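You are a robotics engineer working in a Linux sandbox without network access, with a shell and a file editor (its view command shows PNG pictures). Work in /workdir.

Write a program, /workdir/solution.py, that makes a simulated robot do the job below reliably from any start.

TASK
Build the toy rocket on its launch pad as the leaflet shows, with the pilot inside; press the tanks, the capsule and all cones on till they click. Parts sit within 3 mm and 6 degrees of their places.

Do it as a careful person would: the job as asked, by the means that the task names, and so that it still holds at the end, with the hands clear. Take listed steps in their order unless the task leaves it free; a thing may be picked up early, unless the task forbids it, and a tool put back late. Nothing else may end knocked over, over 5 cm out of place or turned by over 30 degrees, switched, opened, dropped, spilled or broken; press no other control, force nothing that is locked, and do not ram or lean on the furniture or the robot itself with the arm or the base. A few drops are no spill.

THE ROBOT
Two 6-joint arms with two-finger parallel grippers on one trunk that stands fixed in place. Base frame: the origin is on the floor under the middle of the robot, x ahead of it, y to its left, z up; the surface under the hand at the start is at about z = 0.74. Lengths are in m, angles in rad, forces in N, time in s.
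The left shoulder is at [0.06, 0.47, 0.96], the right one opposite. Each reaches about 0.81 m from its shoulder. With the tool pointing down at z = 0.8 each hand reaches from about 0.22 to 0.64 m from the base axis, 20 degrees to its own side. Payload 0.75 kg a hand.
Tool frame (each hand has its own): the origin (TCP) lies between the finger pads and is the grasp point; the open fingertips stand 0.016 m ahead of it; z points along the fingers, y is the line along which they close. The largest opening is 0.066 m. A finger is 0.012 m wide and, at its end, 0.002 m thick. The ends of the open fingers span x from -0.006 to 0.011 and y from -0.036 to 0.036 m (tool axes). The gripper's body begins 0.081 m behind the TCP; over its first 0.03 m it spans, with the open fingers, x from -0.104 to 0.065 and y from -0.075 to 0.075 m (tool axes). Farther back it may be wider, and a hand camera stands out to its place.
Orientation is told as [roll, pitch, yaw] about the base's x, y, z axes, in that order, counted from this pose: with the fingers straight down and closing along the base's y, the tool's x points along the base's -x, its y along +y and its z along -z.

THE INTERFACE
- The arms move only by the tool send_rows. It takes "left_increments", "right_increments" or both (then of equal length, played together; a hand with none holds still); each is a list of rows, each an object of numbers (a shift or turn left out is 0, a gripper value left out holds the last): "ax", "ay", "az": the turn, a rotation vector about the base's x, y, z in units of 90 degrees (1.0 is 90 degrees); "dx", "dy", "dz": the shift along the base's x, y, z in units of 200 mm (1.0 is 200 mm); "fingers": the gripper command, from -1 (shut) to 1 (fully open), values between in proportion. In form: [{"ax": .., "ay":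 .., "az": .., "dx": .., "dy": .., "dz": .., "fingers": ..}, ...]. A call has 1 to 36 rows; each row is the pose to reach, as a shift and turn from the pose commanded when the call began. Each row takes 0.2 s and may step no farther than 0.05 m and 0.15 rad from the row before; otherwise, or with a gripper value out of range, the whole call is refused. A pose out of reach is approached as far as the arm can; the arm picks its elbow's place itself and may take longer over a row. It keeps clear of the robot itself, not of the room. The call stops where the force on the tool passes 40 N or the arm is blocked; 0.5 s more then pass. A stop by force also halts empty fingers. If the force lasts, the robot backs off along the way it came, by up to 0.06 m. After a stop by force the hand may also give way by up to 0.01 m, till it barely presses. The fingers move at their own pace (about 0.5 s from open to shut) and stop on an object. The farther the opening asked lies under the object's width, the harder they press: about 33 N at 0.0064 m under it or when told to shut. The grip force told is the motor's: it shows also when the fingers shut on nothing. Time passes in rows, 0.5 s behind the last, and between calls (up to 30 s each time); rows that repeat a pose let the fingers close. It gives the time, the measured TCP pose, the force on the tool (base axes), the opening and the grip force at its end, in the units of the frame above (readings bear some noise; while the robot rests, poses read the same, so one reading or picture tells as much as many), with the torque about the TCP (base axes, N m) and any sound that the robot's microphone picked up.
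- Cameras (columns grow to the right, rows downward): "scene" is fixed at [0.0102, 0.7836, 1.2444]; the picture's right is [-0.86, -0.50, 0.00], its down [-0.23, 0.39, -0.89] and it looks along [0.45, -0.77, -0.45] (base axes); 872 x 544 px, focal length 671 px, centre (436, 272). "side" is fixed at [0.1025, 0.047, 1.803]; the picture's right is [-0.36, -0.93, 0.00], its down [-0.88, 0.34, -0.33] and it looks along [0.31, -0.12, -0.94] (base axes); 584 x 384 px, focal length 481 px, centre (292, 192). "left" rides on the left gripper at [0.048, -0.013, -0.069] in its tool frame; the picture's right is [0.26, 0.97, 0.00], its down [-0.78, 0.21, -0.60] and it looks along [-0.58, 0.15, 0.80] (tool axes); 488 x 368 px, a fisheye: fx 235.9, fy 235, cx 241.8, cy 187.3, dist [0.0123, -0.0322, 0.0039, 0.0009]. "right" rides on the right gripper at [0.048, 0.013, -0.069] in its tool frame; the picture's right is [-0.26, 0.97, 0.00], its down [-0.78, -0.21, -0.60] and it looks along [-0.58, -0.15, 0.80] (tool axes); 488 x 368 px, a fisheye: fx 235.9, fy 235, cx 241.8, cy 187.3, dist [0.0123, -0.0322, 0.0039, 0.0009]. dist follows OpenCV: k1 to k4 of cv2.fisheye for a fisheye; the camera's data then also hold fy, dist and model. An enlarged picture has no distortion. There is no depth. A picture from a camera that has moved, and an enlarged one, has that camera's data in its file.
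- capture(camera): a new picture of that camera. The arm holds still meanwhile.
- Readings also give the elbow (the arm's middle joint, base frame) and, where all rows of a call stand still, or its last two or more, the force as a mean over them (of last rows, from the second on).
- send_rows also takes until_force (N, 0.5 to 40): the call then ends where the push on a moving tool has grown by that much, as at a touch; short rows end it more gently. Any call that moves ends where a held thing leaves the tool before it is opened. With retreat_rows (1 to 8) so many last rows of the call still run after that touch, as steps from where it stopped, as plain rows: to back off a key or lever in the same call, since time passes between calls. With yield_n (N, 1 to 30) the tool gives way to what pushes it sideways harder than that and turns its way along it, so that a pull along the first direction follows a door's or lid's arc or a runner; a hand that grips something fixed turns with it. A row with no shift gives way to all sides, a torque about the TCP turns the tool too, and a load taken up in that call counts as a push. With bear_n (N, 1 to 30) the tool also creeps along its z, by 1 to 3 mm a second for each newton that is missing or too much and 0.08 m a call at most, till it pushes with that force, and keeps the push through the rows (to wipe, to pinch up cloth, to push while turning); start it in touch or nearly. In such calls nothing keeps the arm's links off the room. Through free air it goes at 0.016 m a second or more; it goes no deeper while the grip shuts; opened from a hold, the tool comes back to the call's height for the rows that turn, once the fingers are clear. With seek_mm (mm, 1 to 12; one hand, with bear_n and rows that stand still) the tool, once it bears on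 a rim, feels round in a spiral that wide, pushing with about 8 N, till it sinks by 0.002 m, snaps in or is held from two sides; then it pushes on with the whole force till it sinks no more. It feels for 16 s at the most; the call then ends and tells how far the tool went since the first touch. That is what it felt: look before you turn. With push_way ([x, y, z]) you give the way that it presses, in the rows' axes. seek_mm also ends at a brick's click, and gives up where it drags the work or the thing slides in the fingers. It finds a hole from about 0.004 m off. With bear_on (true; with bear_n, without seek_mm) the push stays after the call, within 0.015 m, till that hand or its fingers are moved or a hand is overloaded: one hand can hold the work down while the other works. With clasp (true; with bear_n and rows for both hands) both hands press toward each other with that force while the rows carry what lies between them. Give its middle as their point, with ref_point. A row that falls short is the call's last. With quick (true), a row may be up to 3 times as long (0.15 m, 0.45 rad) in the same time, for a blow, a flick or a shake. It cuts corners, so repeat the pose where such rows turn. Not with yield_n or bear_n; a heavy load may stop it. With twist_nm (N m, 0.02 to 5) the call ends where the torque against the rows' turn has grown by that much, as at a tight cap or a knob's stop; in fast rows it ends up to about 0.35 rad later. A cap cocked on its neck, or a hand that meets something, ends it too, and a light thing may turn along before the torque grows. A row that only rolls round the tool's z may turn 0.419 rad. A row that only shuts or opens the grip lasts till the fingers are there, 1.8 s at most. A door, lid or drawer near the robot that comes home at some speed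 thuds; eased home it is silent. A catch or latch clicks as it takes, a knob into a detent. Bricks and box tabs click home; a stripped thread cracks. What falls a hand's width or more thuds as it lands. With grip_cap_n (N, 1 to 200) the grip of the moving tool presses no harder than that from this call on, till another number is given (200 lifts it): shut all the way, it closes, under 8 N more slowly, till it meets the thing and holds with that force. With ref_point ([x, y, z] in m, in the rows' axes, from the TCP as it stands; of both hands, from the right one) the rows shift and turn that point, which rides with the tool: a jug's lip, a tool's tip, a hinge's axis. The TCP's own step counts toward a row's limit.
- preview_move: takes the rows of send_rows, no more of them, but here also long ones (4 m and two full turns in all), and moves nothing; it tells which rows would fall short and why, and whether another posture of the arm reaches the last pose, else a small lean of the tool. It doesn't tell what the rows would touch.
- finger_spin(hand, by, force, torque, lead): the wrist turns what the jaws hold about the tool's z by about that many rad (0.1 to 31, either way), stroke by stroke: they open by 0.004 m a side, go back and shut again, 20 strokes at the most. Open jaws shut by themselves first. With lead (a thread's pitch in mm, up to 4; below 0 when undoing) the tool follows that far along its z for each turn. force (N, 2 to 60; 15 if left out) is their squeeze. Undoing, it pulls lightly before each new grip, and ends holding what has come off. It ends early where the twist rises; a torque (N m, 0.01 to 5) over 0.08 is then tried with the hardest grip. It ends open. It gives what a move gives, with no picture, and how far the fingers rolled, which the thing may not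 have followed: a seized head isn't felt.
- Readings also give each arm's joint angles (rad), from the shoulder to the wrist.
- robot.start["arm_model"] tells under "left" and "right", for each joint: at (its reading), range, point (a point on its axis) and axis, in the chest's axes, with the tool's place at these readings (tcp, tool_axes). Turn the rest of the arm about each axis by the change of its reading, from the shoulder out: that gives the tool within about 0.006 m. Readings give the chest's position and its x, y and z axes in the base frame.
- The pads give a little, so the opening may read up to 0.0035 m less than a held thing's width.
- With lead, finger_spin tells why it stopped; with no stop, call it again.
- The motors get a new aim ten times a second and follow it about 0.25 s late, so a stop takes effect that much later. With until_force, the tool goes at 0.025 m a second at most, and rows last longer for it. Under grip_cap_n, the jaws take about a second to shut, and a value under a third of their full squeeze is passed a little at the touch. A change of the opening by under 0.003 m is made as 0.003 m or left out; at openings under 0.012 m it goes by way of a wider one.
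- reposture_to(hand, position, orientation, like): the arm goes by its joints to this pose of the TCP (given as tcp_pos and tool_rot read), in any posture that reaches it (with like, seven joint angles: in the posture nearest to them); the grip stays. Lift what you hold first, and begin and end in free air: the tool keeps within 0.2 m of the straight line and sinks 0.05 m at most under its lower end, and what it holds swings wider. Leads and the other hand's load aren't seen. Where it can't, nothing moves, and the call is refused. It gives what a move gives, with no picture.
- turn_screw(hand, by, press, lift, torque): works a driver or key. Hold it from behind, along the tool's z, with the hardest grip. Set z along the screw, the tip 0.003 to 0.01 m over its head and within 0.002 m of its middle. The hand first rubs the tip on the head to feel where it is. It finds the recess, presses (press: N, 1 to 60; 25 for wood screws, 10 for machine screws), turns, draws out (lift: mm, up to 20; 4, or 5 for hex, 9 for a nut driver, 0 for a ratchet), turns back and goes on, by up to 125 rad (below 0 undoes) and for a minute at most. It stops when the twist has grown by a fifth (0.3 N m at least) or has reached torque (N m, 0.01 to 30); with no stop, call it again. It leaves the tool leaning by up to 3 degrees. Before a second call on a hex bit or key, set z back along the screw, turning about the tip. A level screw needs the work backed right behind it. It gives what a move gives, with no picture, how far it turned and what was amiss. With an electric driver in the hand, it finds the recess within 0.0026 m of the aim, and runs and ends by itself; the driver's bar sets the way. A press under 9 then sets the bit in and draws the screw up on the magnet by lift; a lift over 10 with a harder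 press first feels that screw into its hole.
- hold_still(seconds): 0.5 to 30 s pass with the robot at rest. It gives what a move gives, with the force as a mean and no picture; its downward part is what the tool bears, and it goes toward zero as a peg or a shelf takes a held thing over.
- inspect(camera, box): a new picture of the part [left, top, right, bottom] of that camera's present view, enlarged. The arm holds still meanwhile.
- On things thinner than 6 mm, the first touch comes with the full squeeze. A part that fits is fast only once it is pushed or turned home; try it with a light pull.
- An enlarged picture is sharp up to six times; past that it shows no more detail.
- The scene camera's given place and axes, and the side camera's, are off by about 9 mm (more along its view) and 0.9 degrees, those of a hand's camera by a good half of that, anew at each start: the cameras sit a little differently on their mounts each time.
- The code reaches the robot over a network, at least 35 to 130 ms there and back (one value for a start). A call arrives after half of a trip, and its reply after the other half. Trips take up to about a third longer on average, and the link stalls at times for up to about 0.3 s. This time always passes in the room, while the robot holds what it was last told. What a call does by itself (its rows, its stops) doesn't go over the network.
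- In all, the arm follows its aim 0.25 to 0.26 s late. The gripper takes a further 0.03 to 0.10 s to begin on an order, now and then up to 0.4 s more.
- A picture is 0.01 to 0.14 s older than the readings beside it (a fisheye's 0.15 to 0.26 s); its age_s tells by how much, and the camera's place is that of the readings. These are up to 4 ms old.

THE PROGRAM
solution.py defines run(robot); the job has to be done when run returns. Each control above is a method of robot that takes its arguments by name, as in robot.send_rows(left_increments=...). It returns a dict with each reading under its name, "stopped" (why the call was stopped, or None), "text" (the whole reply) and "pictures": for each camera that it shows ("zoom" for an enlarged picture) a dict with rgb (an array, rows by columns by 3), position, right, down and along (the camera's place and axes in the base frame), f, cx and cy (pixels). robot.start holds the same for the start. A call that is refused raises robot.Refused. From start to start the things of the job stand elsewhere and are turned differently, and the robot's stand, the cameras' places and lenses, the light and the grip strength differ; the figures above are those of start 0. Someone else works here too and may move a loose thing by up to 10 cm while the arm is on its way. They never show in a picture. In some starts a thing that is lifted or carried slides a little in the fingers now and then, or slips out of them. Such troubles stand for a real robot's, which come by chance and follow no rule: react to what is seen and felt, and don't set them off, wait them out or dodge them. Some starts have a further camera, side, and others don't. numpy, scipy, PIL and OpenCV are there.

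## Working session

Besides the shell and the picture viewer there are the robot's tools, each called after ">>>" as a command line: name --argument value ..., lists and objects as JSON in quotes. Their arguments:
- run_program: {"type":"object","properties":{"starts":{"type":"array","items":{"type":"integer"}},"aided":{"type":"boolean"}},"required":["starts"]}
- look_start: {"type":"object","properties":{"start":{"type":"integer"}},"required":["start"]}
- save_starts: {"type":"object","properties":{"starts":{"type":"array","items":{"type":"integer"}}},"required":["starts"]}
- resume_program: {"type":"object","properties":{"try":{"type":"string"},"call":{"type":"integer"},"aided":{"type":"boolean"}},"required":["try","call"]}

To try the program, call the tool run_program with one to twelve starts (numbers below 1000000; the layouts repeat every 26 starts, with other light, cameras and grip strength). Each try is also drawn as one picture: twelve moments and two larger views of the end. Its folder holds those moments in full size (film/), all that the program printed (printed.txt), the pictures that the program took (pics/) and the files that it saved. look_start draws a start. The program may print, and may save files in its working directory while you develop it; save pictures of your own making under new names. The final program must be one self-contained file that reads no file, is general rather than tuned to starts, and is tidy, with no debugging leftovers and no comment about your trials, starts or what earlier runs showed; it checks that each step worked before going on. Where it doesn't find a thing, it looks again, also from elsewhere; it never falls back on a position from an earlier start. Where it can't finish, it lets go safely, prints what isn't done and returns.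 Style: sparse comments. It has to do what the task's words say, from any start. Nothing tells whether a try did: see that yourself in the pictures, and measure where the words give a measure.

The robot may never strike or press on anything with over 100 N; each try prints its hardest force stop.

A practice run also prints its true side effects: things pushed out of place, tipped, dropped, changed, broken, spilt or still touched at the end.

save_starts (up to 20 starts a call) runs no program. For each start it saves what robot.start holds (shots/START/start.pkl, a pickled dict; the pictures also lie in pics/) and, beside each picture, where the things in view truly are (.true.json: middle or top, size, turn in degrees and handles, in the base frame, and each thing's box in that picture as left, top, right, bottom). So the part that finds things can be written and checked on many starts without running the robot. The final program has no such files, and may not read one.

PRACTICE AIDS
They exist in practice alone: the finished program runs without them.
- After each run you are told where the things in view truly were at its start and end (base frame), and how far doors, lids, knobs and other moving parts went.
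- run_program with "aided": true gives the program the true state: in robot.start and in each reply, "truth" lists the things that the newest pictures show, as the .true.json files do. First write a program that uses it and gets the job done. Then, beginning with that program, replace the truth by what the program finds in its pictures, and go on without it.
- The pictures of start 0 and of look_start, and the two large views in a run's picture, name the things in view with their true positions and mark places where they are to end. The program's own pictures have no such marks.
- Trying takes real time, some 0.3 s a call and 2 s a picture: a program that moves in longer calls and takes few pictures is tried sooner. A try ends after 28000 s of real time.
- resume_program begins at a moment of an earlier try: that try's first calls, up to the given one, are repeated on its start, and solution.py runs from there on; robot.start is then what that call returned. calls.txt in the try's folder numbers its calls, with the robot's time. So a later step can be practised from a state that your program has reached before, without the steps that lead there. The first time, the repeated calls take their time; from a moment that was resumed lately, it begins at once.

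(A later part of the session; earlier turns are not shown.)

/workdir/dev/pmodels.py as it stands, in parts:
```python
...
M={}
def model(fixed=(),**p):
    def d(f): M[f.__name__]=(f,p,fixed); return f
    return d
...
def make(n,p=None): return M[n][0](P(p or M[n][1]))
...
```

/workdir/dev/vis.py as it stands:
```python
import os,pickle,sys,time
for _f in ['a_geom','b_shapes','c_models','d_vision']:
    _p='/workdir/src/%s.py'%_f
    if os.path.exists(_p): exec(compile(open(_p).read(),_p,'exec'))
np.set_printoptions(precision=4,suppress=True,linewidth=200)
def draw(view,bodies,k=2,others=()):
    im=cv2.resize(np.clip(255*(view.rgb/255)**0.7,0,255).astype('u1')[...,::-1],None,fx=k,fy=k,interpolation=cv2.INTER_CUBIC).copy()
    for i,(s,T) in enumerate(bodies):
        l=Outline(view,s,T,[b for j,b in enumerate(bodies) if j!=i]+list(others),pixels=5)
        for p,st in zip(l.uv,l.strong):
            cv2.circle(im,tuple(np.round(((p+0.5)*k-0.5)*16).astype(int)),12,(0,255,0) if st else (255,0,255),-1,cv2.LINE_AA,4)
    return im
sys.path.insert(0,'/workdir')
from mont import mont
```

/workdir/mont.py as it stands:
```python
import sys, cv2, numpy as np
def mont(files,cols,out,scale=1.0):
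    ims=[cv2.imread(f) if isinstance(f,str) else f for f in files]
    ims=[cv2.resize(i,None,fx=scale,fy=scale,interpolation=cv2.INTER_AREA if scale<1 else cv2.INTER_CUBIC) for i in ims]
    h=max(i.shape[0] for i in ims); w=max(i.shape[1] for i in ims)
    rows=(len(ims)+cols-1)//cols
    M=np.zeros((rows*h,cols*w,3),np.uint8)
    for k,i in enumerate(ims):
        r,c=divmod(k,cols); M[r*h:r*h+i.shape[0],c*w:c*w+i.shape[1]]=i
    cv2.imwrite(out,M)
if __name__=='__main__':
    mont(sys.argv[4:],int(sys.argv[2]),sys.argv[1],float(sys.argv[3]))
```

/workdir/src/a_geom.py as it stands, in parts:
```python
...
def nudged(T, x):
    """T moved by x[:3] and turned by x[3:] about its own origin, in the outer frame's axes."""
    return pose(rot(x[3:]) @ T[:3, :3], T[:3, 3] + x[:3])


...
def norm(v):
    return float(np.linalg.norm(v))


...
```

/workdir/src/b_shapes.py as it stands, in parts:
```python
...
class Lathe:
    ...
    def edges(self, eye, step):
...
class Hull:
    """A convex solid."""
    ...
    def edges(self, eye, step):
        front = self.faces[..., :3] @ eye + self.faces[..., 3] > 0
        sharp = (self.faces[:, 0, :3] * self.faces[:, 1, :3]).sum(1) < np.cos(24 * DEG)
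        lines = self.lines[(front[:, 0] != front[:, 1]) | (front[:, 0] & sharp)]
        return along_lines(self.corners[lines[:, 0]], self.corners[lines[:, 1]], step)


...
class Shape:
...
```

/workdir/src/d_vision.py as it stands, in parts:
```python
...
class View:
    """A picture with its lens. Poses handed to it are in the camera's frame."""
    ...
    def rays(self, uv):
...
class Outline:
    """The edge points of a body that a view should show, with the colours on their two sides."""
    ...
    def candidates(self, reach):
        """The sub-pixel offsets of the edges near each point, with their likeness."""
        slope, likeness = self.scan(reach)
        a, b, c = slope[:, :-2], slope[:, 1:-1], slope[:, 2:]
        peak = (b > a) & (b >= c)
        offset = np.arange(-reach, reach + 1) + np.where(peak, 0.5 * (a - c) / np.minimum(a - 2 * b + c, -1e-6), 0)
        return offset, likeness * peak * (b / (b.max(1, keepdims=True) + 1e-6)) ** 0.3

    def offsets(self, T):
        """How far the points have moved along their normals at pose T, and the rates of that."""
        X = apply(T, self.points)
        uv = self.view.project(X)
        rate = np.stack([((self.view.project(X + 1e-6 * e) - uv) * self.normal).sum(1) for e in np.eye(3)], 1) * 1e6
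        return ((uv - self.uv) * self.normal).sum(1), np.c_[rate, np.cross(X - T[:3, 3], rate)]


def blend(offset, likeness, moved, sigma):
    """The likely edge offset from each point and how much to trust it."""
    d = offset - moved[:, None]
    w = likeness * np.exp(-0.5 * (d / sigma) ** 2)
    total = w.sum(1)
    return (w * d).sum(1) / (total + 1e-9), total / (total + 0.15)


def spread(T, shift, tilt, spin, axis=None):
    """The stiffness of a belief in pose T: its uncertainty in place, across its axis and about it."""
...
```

View /workdir/v/a.png

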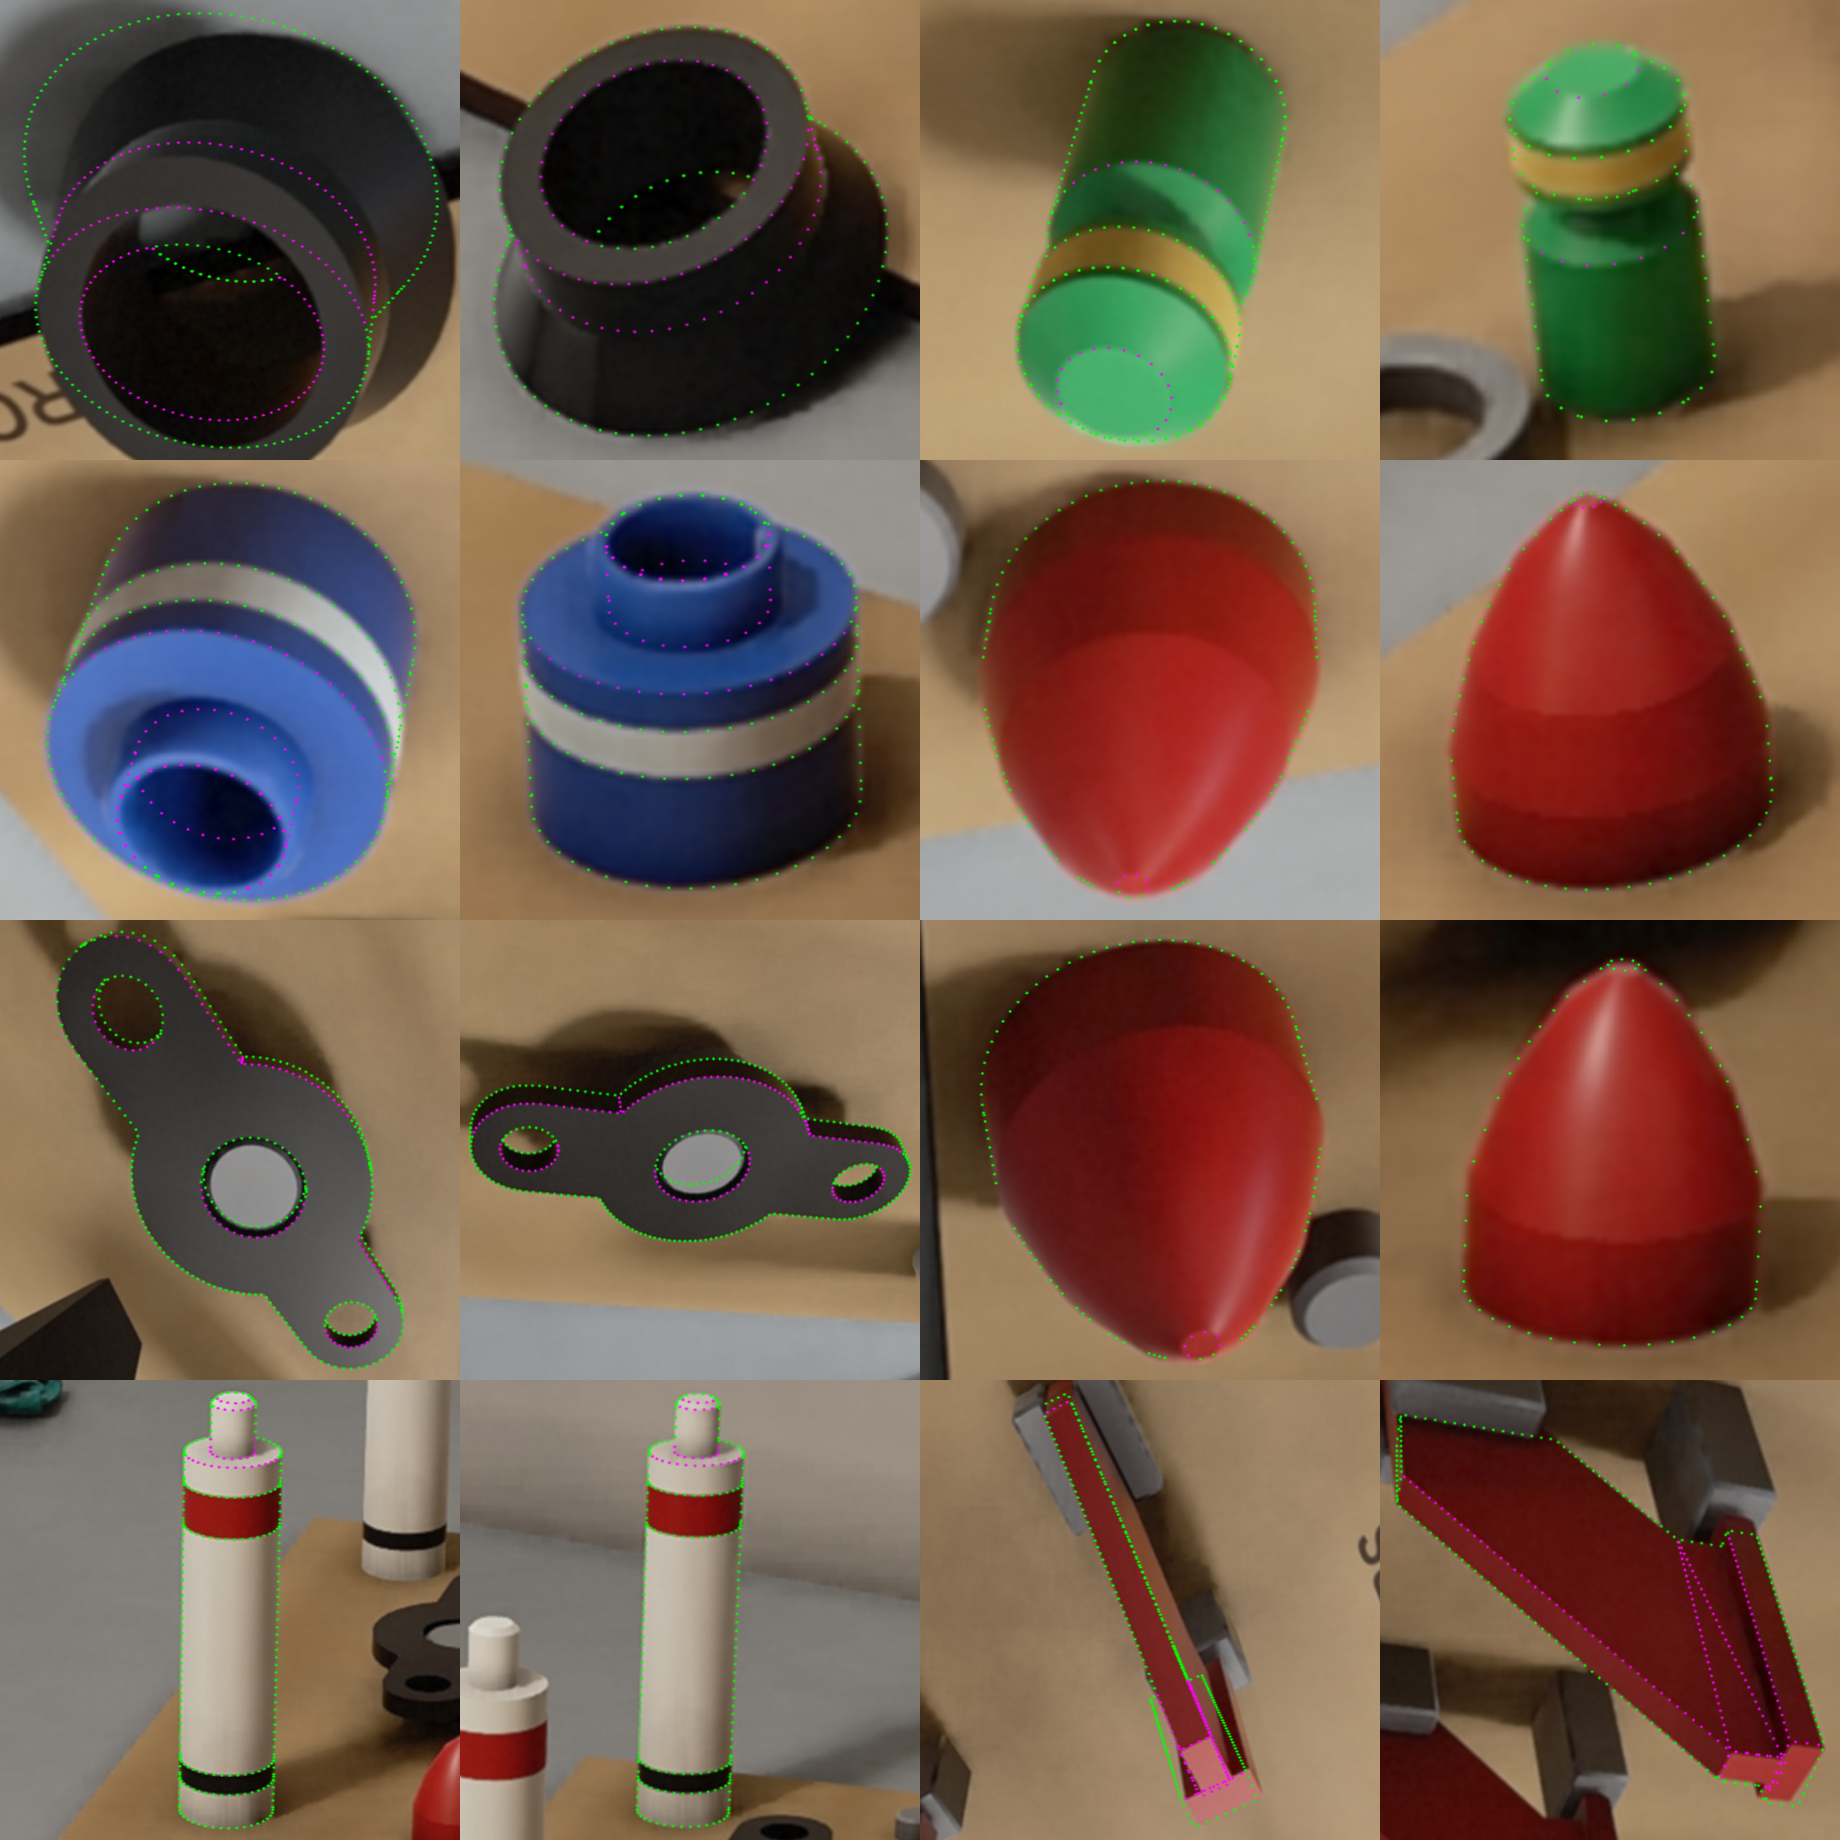

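```bash
cd /workdir; python3 - <<'E'
import pickle,cv2,numpy as np
from mont import mont
log=pickle.load(open('runs/008_start3/log.pkl','rb'))
def g(l,box,k=3):
    im=(255*np.clip(l['pic']['rgb'][...,::-1]/120,0,1)**0.7).astype('u1')[box[1]:box[3],box[0]:box[2]]
    im=cv2.resize(im,None,fx=k,fy=k,interpolation=cv2.INTER_CUBIC).copy()
    for x in range(-(-box[0]//20)*20,box[2],20): cv2.line(im,(int((x-box[0]+.5)*k),0),(int((x-box[0]+.5)*k),8),(0,0,255)); cv2.putText(im,str(x),(int((x-box[0])*k)-10,20),0,0.4,(0,0,255))
    for y in range(-(-box[1]//20)*20,box[3],20): cv2.line(im,(0,int((y-box[1]+.5)*k)),(8,int((y-box[1]+.5)*k)),(0,0,255)); cv2.putText(im,str(y),(10,int((y-box[1])*k)+5),0,0.4,(0,0,255))
    return im
a=g(log[0],(0,120,488,400),3.4); b=np.hstack([g(log[21],(150,40,370,360),2.4),g(log[23],(80,40,450,360),2.4)])
mont([a,b],1,'v/a.png')
for i in (0,2,4,6,8,10,18): print(log[i]['w'])
E
```

```text
0.0659
0.05
0.033
0.0169
0.0
0.0659
0.0
```

View /workdir/v/a.png

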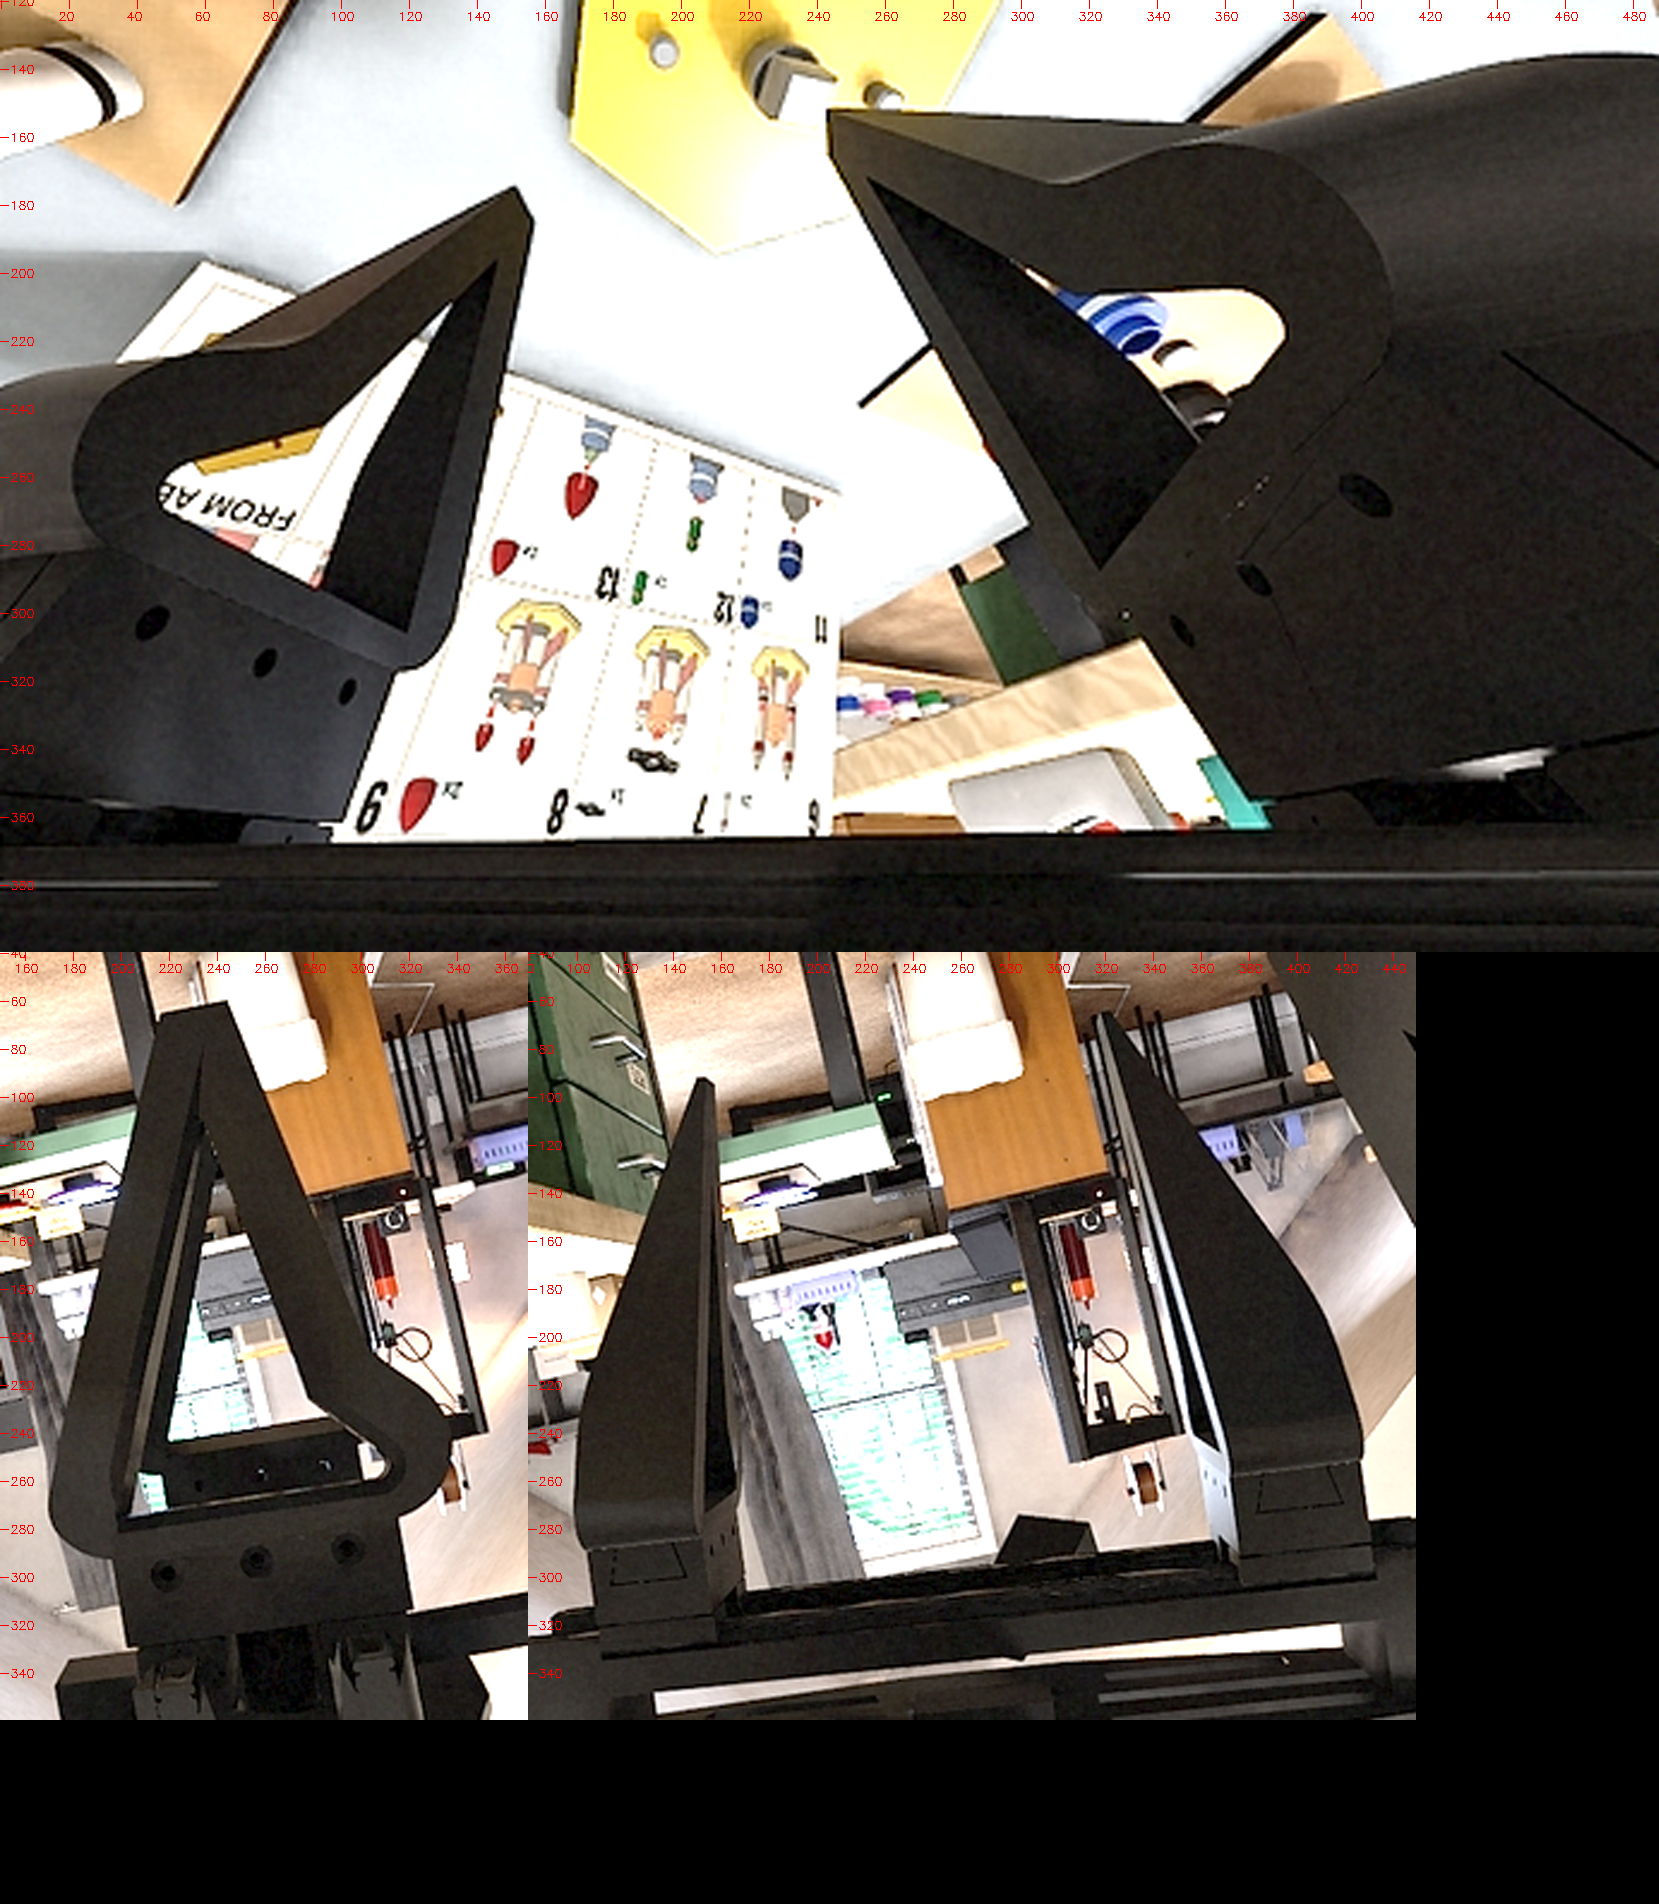

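```bash
cd /workdir/dev; cat >> pmodels.py <<'E'
def finger_solids(p,w,sg):
    yi=lambda z:w/2+p.y0+p.s*(16-z)
    yo=lambda z:w/2+min(p.t0+p.k*(16-z),p.T)
    ex=lambda pts:[(x,sg*f(z),z) for x,z in pts for f in (yi,yo)]
    xr=lambda z:p.xa+(p.xr-p.xa)*(16-z)/70; xf=lambda z:p.xb+(p.xf-p.xb)*(16-z)/50
    zk=16-(p.T-p.t0)/p.k
    blade=[(p.xa,16),(p.xb,16),(xf(zk),zk),(xf(-56),-56),(xr(-56),-56),(xr(zk),zk)]
    kn=[(xf(p.zn)-0.2,p.zn)]+[(p.xc+p.rc*np.cos(a),p.zc+p.rc*np.sin(a)) for a in np.radians([55,30,5,-20,-45,-70])]+[(10,-58)]
    return [Hull(ex(blade),FINGER),Hull(ex(kn),FINGER),Hull(ex([(p.x0,-56.5),(p.x1,-56.5),(p.x1,-81),(p.x0,-81)]),FINGER)]
@model(fixed=('xa',),y0=0,s=0.04,t0=2,k=0.4,T=24,xa=-3,xb=6,xr=-17,xf=22,zn=-33,xc=26,zc=-50,rc=10,x0=-12,x1=28)
def hand(p): return Shape(*finger_solids(p,p.w,1),*finger_solids(p,p.w,-1))
E
cat > t_fing.py <<'E'
from pmodels import *
log=pickle.load(open('/workdir/runs/008_start3/log.pkl','rb'))
l=log[0]; v=View(l['pic']); X=inv(l['T'])@v.told; print(X)
for name,uv,sg in [('tipF',(151,174.5),-1),('tipR',(156.5,186),-1),('rear',(135,300),-1),('notch',(89,221),-1),('kn',(21,260),-1),('b0',(115,317),-1),('b00',(100,360),-1),
   ('tipF',(243,152.5),1),('tipR',(243.5,165),1),('rear',(302,274),1),('notch',(312,174),1),('kn',(409,212),1),('kn2',(360,162),1),('b0',(336,309),1),('b00',(369,354),1)]:
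    d=X[:3,:3]@v.rays([uv])[0]; out=[]
    for y in (0.033,0.036):
        t=(sg*y-X[1,3])/d[1]; out.append(((X[:3,3]+t*d)*1000).round(1))
    print(name,sg,*out)
l=log[21]; v=View(l['pic']); X=inv(l['TL'])@v.told
for uv in [(215,66),(244,60),(170,270),(300,205),(337,245),(199,292),(316,275),(204,330),(321,313)]:
    d=X[:3,:3]@v.rays([uv])[0]; y=-0.036 if uv[1]<100 else -0.056; t=(y-X[1,3])/d[1]; print(uv,((X[:3,3]+t*d)*1000).round(1))
E
python3 t_fing.py
```

```text
[[-0.2566 -0.7751 -0.5774  0.0481]
 [ 0.9665 -0.207  -0.1517  0.0123]
 [-0.0019 -0.597   0.8023 -0.0705]
 [ 0.      0.      0.      1.    ]]
tipF -1 [ 10.3 -33.   21.8] [  7.8 -36.   27.9]
tipR -1 [  0.1 -33.   21.1] [ -3.1 -36.   27.1]
rear -1 [-15.9 -33.  -49.5] [-20.1 -36.  -48.1]
notch -1 [ 23.6 -33.  -37.5] [ 21.9 -36.  -35.3]
kn -1 [ 29.6 -33.  -54.7] [ 28.4 -36.  -53.6]
b0 -1 [ -7.  -33.  -57.1] [-10.7 -36.  -56.2]
b00 -1 [ -7.3 -33.  -67.1] [-11.  -36.  -66.8]
tipF 1 [13.3 33.  12.5] [ 8.3 36.  24.5]
tipR 1 [ 4.5 33.  13.1] [-1.7 36.  25.2]
rear 1 [ -4.4  33.  -50.8] [-11.9  36.  -48. ]
notch 1 [ 28.4  33.  -44.2] [ 25.6  36.  -40.4]
kn 1 [ 31.5  33.  -59.2] [ 29.1  36.  -57.6]
kn2 1 [ 34.6  33.  -52. ] [ 32.7  36.  -49.4]
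b0 1 [  2.2  33.  -61.1] [ -4.4  36.  -59.8]
b00 1 [  3.4  33.  -67.9] [ -3.   36.  -67.5]
(215, 66) [  6.7 -36.   32.5]
(244, 60) [ 16.6 -36.   32.1]
(170, 270) [-19.7 -56.  -31.3]
(300, 205) [ 23.3 -56.  -19.7]
(337, 245) [ 31.4 -56.  -33.7]
(199, 292) [-12.2 -56.  -39.7]
(316, 275) [ 23.5 -56.  -41.3]
(204, 330) [-13.1 -56.  -51.3]
(321, 313) [ 22.5 -56.  -52.7]
```

```bash
cd /workdir/dev; cat > t_fing.py <<'E'
from pmodels import *
log=pickle.load(open('/workdir/runs/008_start3/log.pkl','rb'))
p=dict(M['hand'][1]); p.update(xa=0,xb=10,xr=-13,xf=25,zn=-40,xc=23,zc=-55,rc=8,x0=-7,x1=26,s=0.02)
keys=[k for k in p if k not in('xa',)]; K=len(keys); start=dict(p)
obs=[(View(log[i]['pic']),log[i]['w']*1000,i//10) for i in range(0,20,2)]
Ts=[inv(obs[g*5][0].told)@log[g*10]['T'] for g in (0,1)]; N0=[T.copy() for T in Ts]
for g in (0,1):
    v=obs[g*5][0]; S=make('hand',{**p,'w':66}); Ts[g]=Fit(S,Ts[g],[(v,np.eye(4),[])],Ts[g],spread(Ts[g],0.004,0.01,0.01),(24,16,8)).T
for reach in (16,12,8,8,6,4,4,3,3):
    rows=[]
    for v,w,g in obs:
        T=Ts[g]; S=make('hand',{**p,'w':w}); l=Outline(v,S,T,[],4.0); eye=-T[:3,3]@T[:3,:3]; _,J=l.offsets(T); P0=S.edges(eye,l.step)[0]; cols=[]
        for k in keys:
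            Pn=make('hand',{**p,'w':w,k:p[k]+1e-6}).edges(eye,l.step)[0]
            d=(Pn-P0)[l.index]/1e-6 if len(Pn)==len(P0) else 0*l.points
            d[np.linalg.norm(d,axis=1)>0.3]=0
            cols.append(((d@T[:3,:3].T)*J[:,:3]).sum(1))
        rows.append((l,np.array(cols).T,J,*l.candidates(reach),g))
    x=np.zeros(K+12); sd=np.array([0.05 if k in('s','k') else 3 for k in keys])
    for sigma in np.geomspace(reach*0.5,max(0.8,reach/6),6):
        H=np.diag(np.r_[1/sd**2,np.tile([1/0.005**2]*3+[1/0.005**2]*3,2)]); gr=H@(np.r_[[start[k]-p[k] for k in keys],gap(N0[0],Ts[0]),gap(N0[1],Ts[1])]-x)
        for l,A,J,off,lk,g in rows:
            B=np.zeros((len(A),len(x))); B[:,:K]=A; B[:,K+6*g:K+6*g+6]=J
            e,t=blend(off,lk,B@x,sigma); w=t*l.strong*np.where(l.points[:,2]>-0.04,1,0.15)/sigma**2; H+=B.T@(B*w[:,None]); gr+=B.T@(w*e)
        x+=np.linalg.solve(H,gr)
    for i,k in enumerate(keys): p[k]+=x[i]
    for g in (0,1): Ts[g]=nudged(Ts[g],x[K+6*g:K+6*g+6])
print({k:round(float(v),3) for k,v in p.items()})
for g in (0,1): print(gap(inv(Ts[g]),inv(N0[g]))*[1e3,1e3,1e3,57,57,57])
pickle.dump((p,Ts),open('hand.pkl','wb'))
ims=[]
for i in (0,2,4,6):
    v,w,g=obs[i]; v.rgb=v.rgb*2; ims.append(draw(v,[(make('hand',{**p,'w':w}),Ts[g])],1.8)[200:720])
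mont(ims,2,'/workdir/v/a.png')
E
python3 t_fing.py
```

```text
{'y0': -0.332, 's': 0.094, 't0': 0.18, 'k': 0.428, 'T': 38.685, 'xa': 0.0, 'xb': 10.834, 'xr': -23.482, 'xf': 20.964, 'zn': -40.146, 'xc': 25.644, 'zc': -47.469, 'rc': 3.548, 'x0': -10.62, 'x1': 25.823}
[-0.6146 -1.6716 -3.6319 -0.0301 -0.1664 -0.3507]
[-0.6301  3.2938  1.624   0.4057  0.1789 -0.2005]
```

View /workdir/v/a.png

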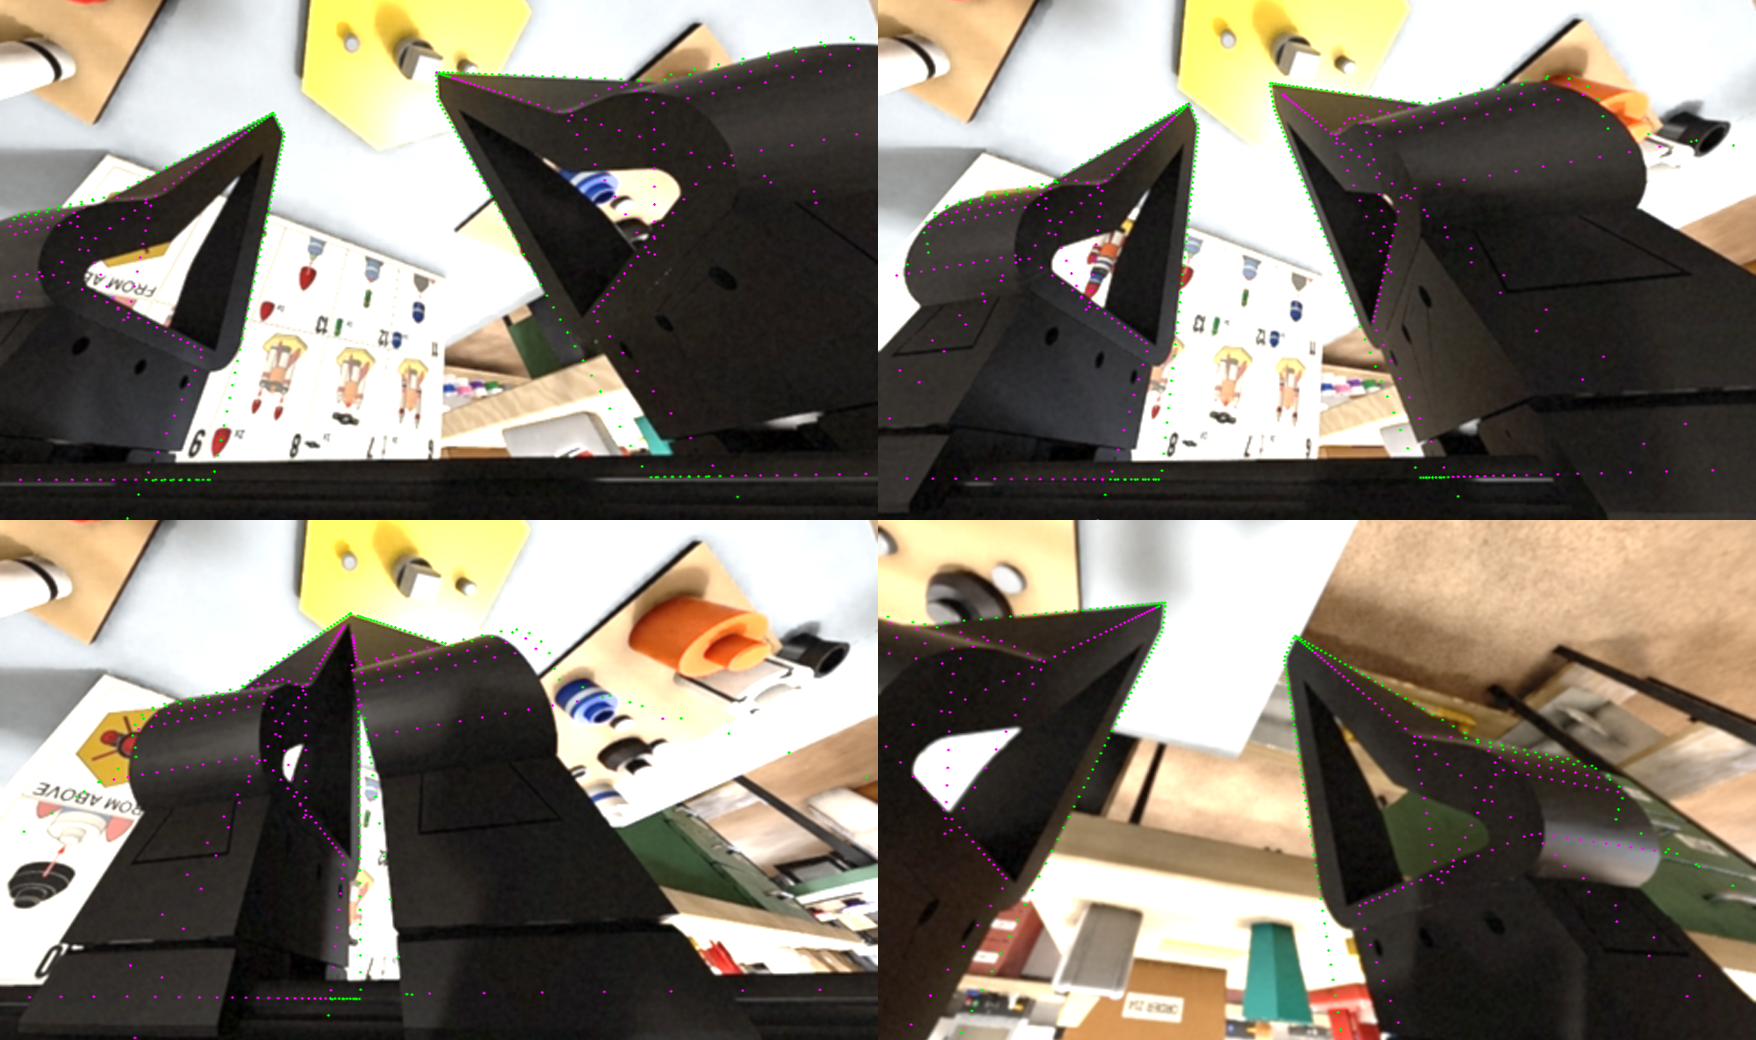

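```bash
cd /workdir; ls; ls src dev; cat src/a_geom.py
```

```text
dev
last.sh
mont.py
pics
runs
shots
solution.py
src
start0
t_reach.py
t_top.py
truth.py
v
dev:
__pycache__
hand.pkl
kin.py
pad3.pkl
pmodels.py
shapes.pkl
t_cal.py
t_err.py
t_fing.py
t_pad.py
t_shape.py
vis.py

src:
a_geom.py
b_shapes.py
d_vision.py
import cv2
import numpy as np
from scipy.spatial import ConvexHull
from scipy.spatial.transform import Rotation

MM = 0.001
UP = np.array([0.0, 0.0, 1.0])
DEG = np.pi / 180


def rot(v):
    return cv2.Rodrigues(np.asarray(v, float).reshape(3, 1))[0]


def rvec(R):
    return Rotation.from_matrix(R).as_rotvec()


def pose(R=None, p=(0, 0, 0)):
    T = np.eye(4)
    if R is not None:
        T[:3, :3] = R
    T[:3, 3] = p
    return T


def upright(p, yaw=0.0):
    return pose(rot([0, 0, yaw]), p)


def inv(T):
    return pose(T[:3, :3].T, -T[:3, :3].T @ T[:3, 3])


def apply(T, P):
    return np.asarray(P, float) @ T[:3, :3].T + T[:3, 3]


def shifted(T, d):
    return pose(T[:3, :3], T[:3, 3] + d)


def nudged(T, x):
    """T moved by x[:3] and turned by x[3:] about its own origin, in the outer frame's axes."""
    return pose(rot(x[3:]) @ T[:3, :3], T[:3, 3] + x[:3])


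def gap(A, B):
    """The nudge that takes B to A."""
    return np.r_[A[:3, 3] - B[:3, 3], rvec(A[:3, :3] @ B[:3, :3].T)]


def norm(v):
    return float(np.linalg.norm(v))


def unit(v):
    v = np.asarray(v, float)
    return v / (np.linalg.norm(v, axis=-1, keepdims=True) + 1e-12)


def ortho(M):
    u, _, v = np.linalg.svd(M)
    return u @ v


def wrap(a, period=2 * np.pi):
    return (a + period / 2) % period - period / 2


def heading(v):
    return float(np.arctan2(v[1], v[0]))


def level(a):
    return np.array([np.cos(a), np.sin(a), 0.0])


def swing(a, b):
    """The least turn that takes direction a to direction b."""
    c = np.cross(a, b)
    return rot(unit(c) * np.arctan2(norm(c), np.dot(a, b)))


def lean(T):
    return float(np.arccos(np.clip(T[2, 2], -1, 1)))


def cross_matrix(v):
    return np.array([[0, -v[2], v[1]], [v[2], 0, -v[0]], [-v[1], v[0], 0]])
```

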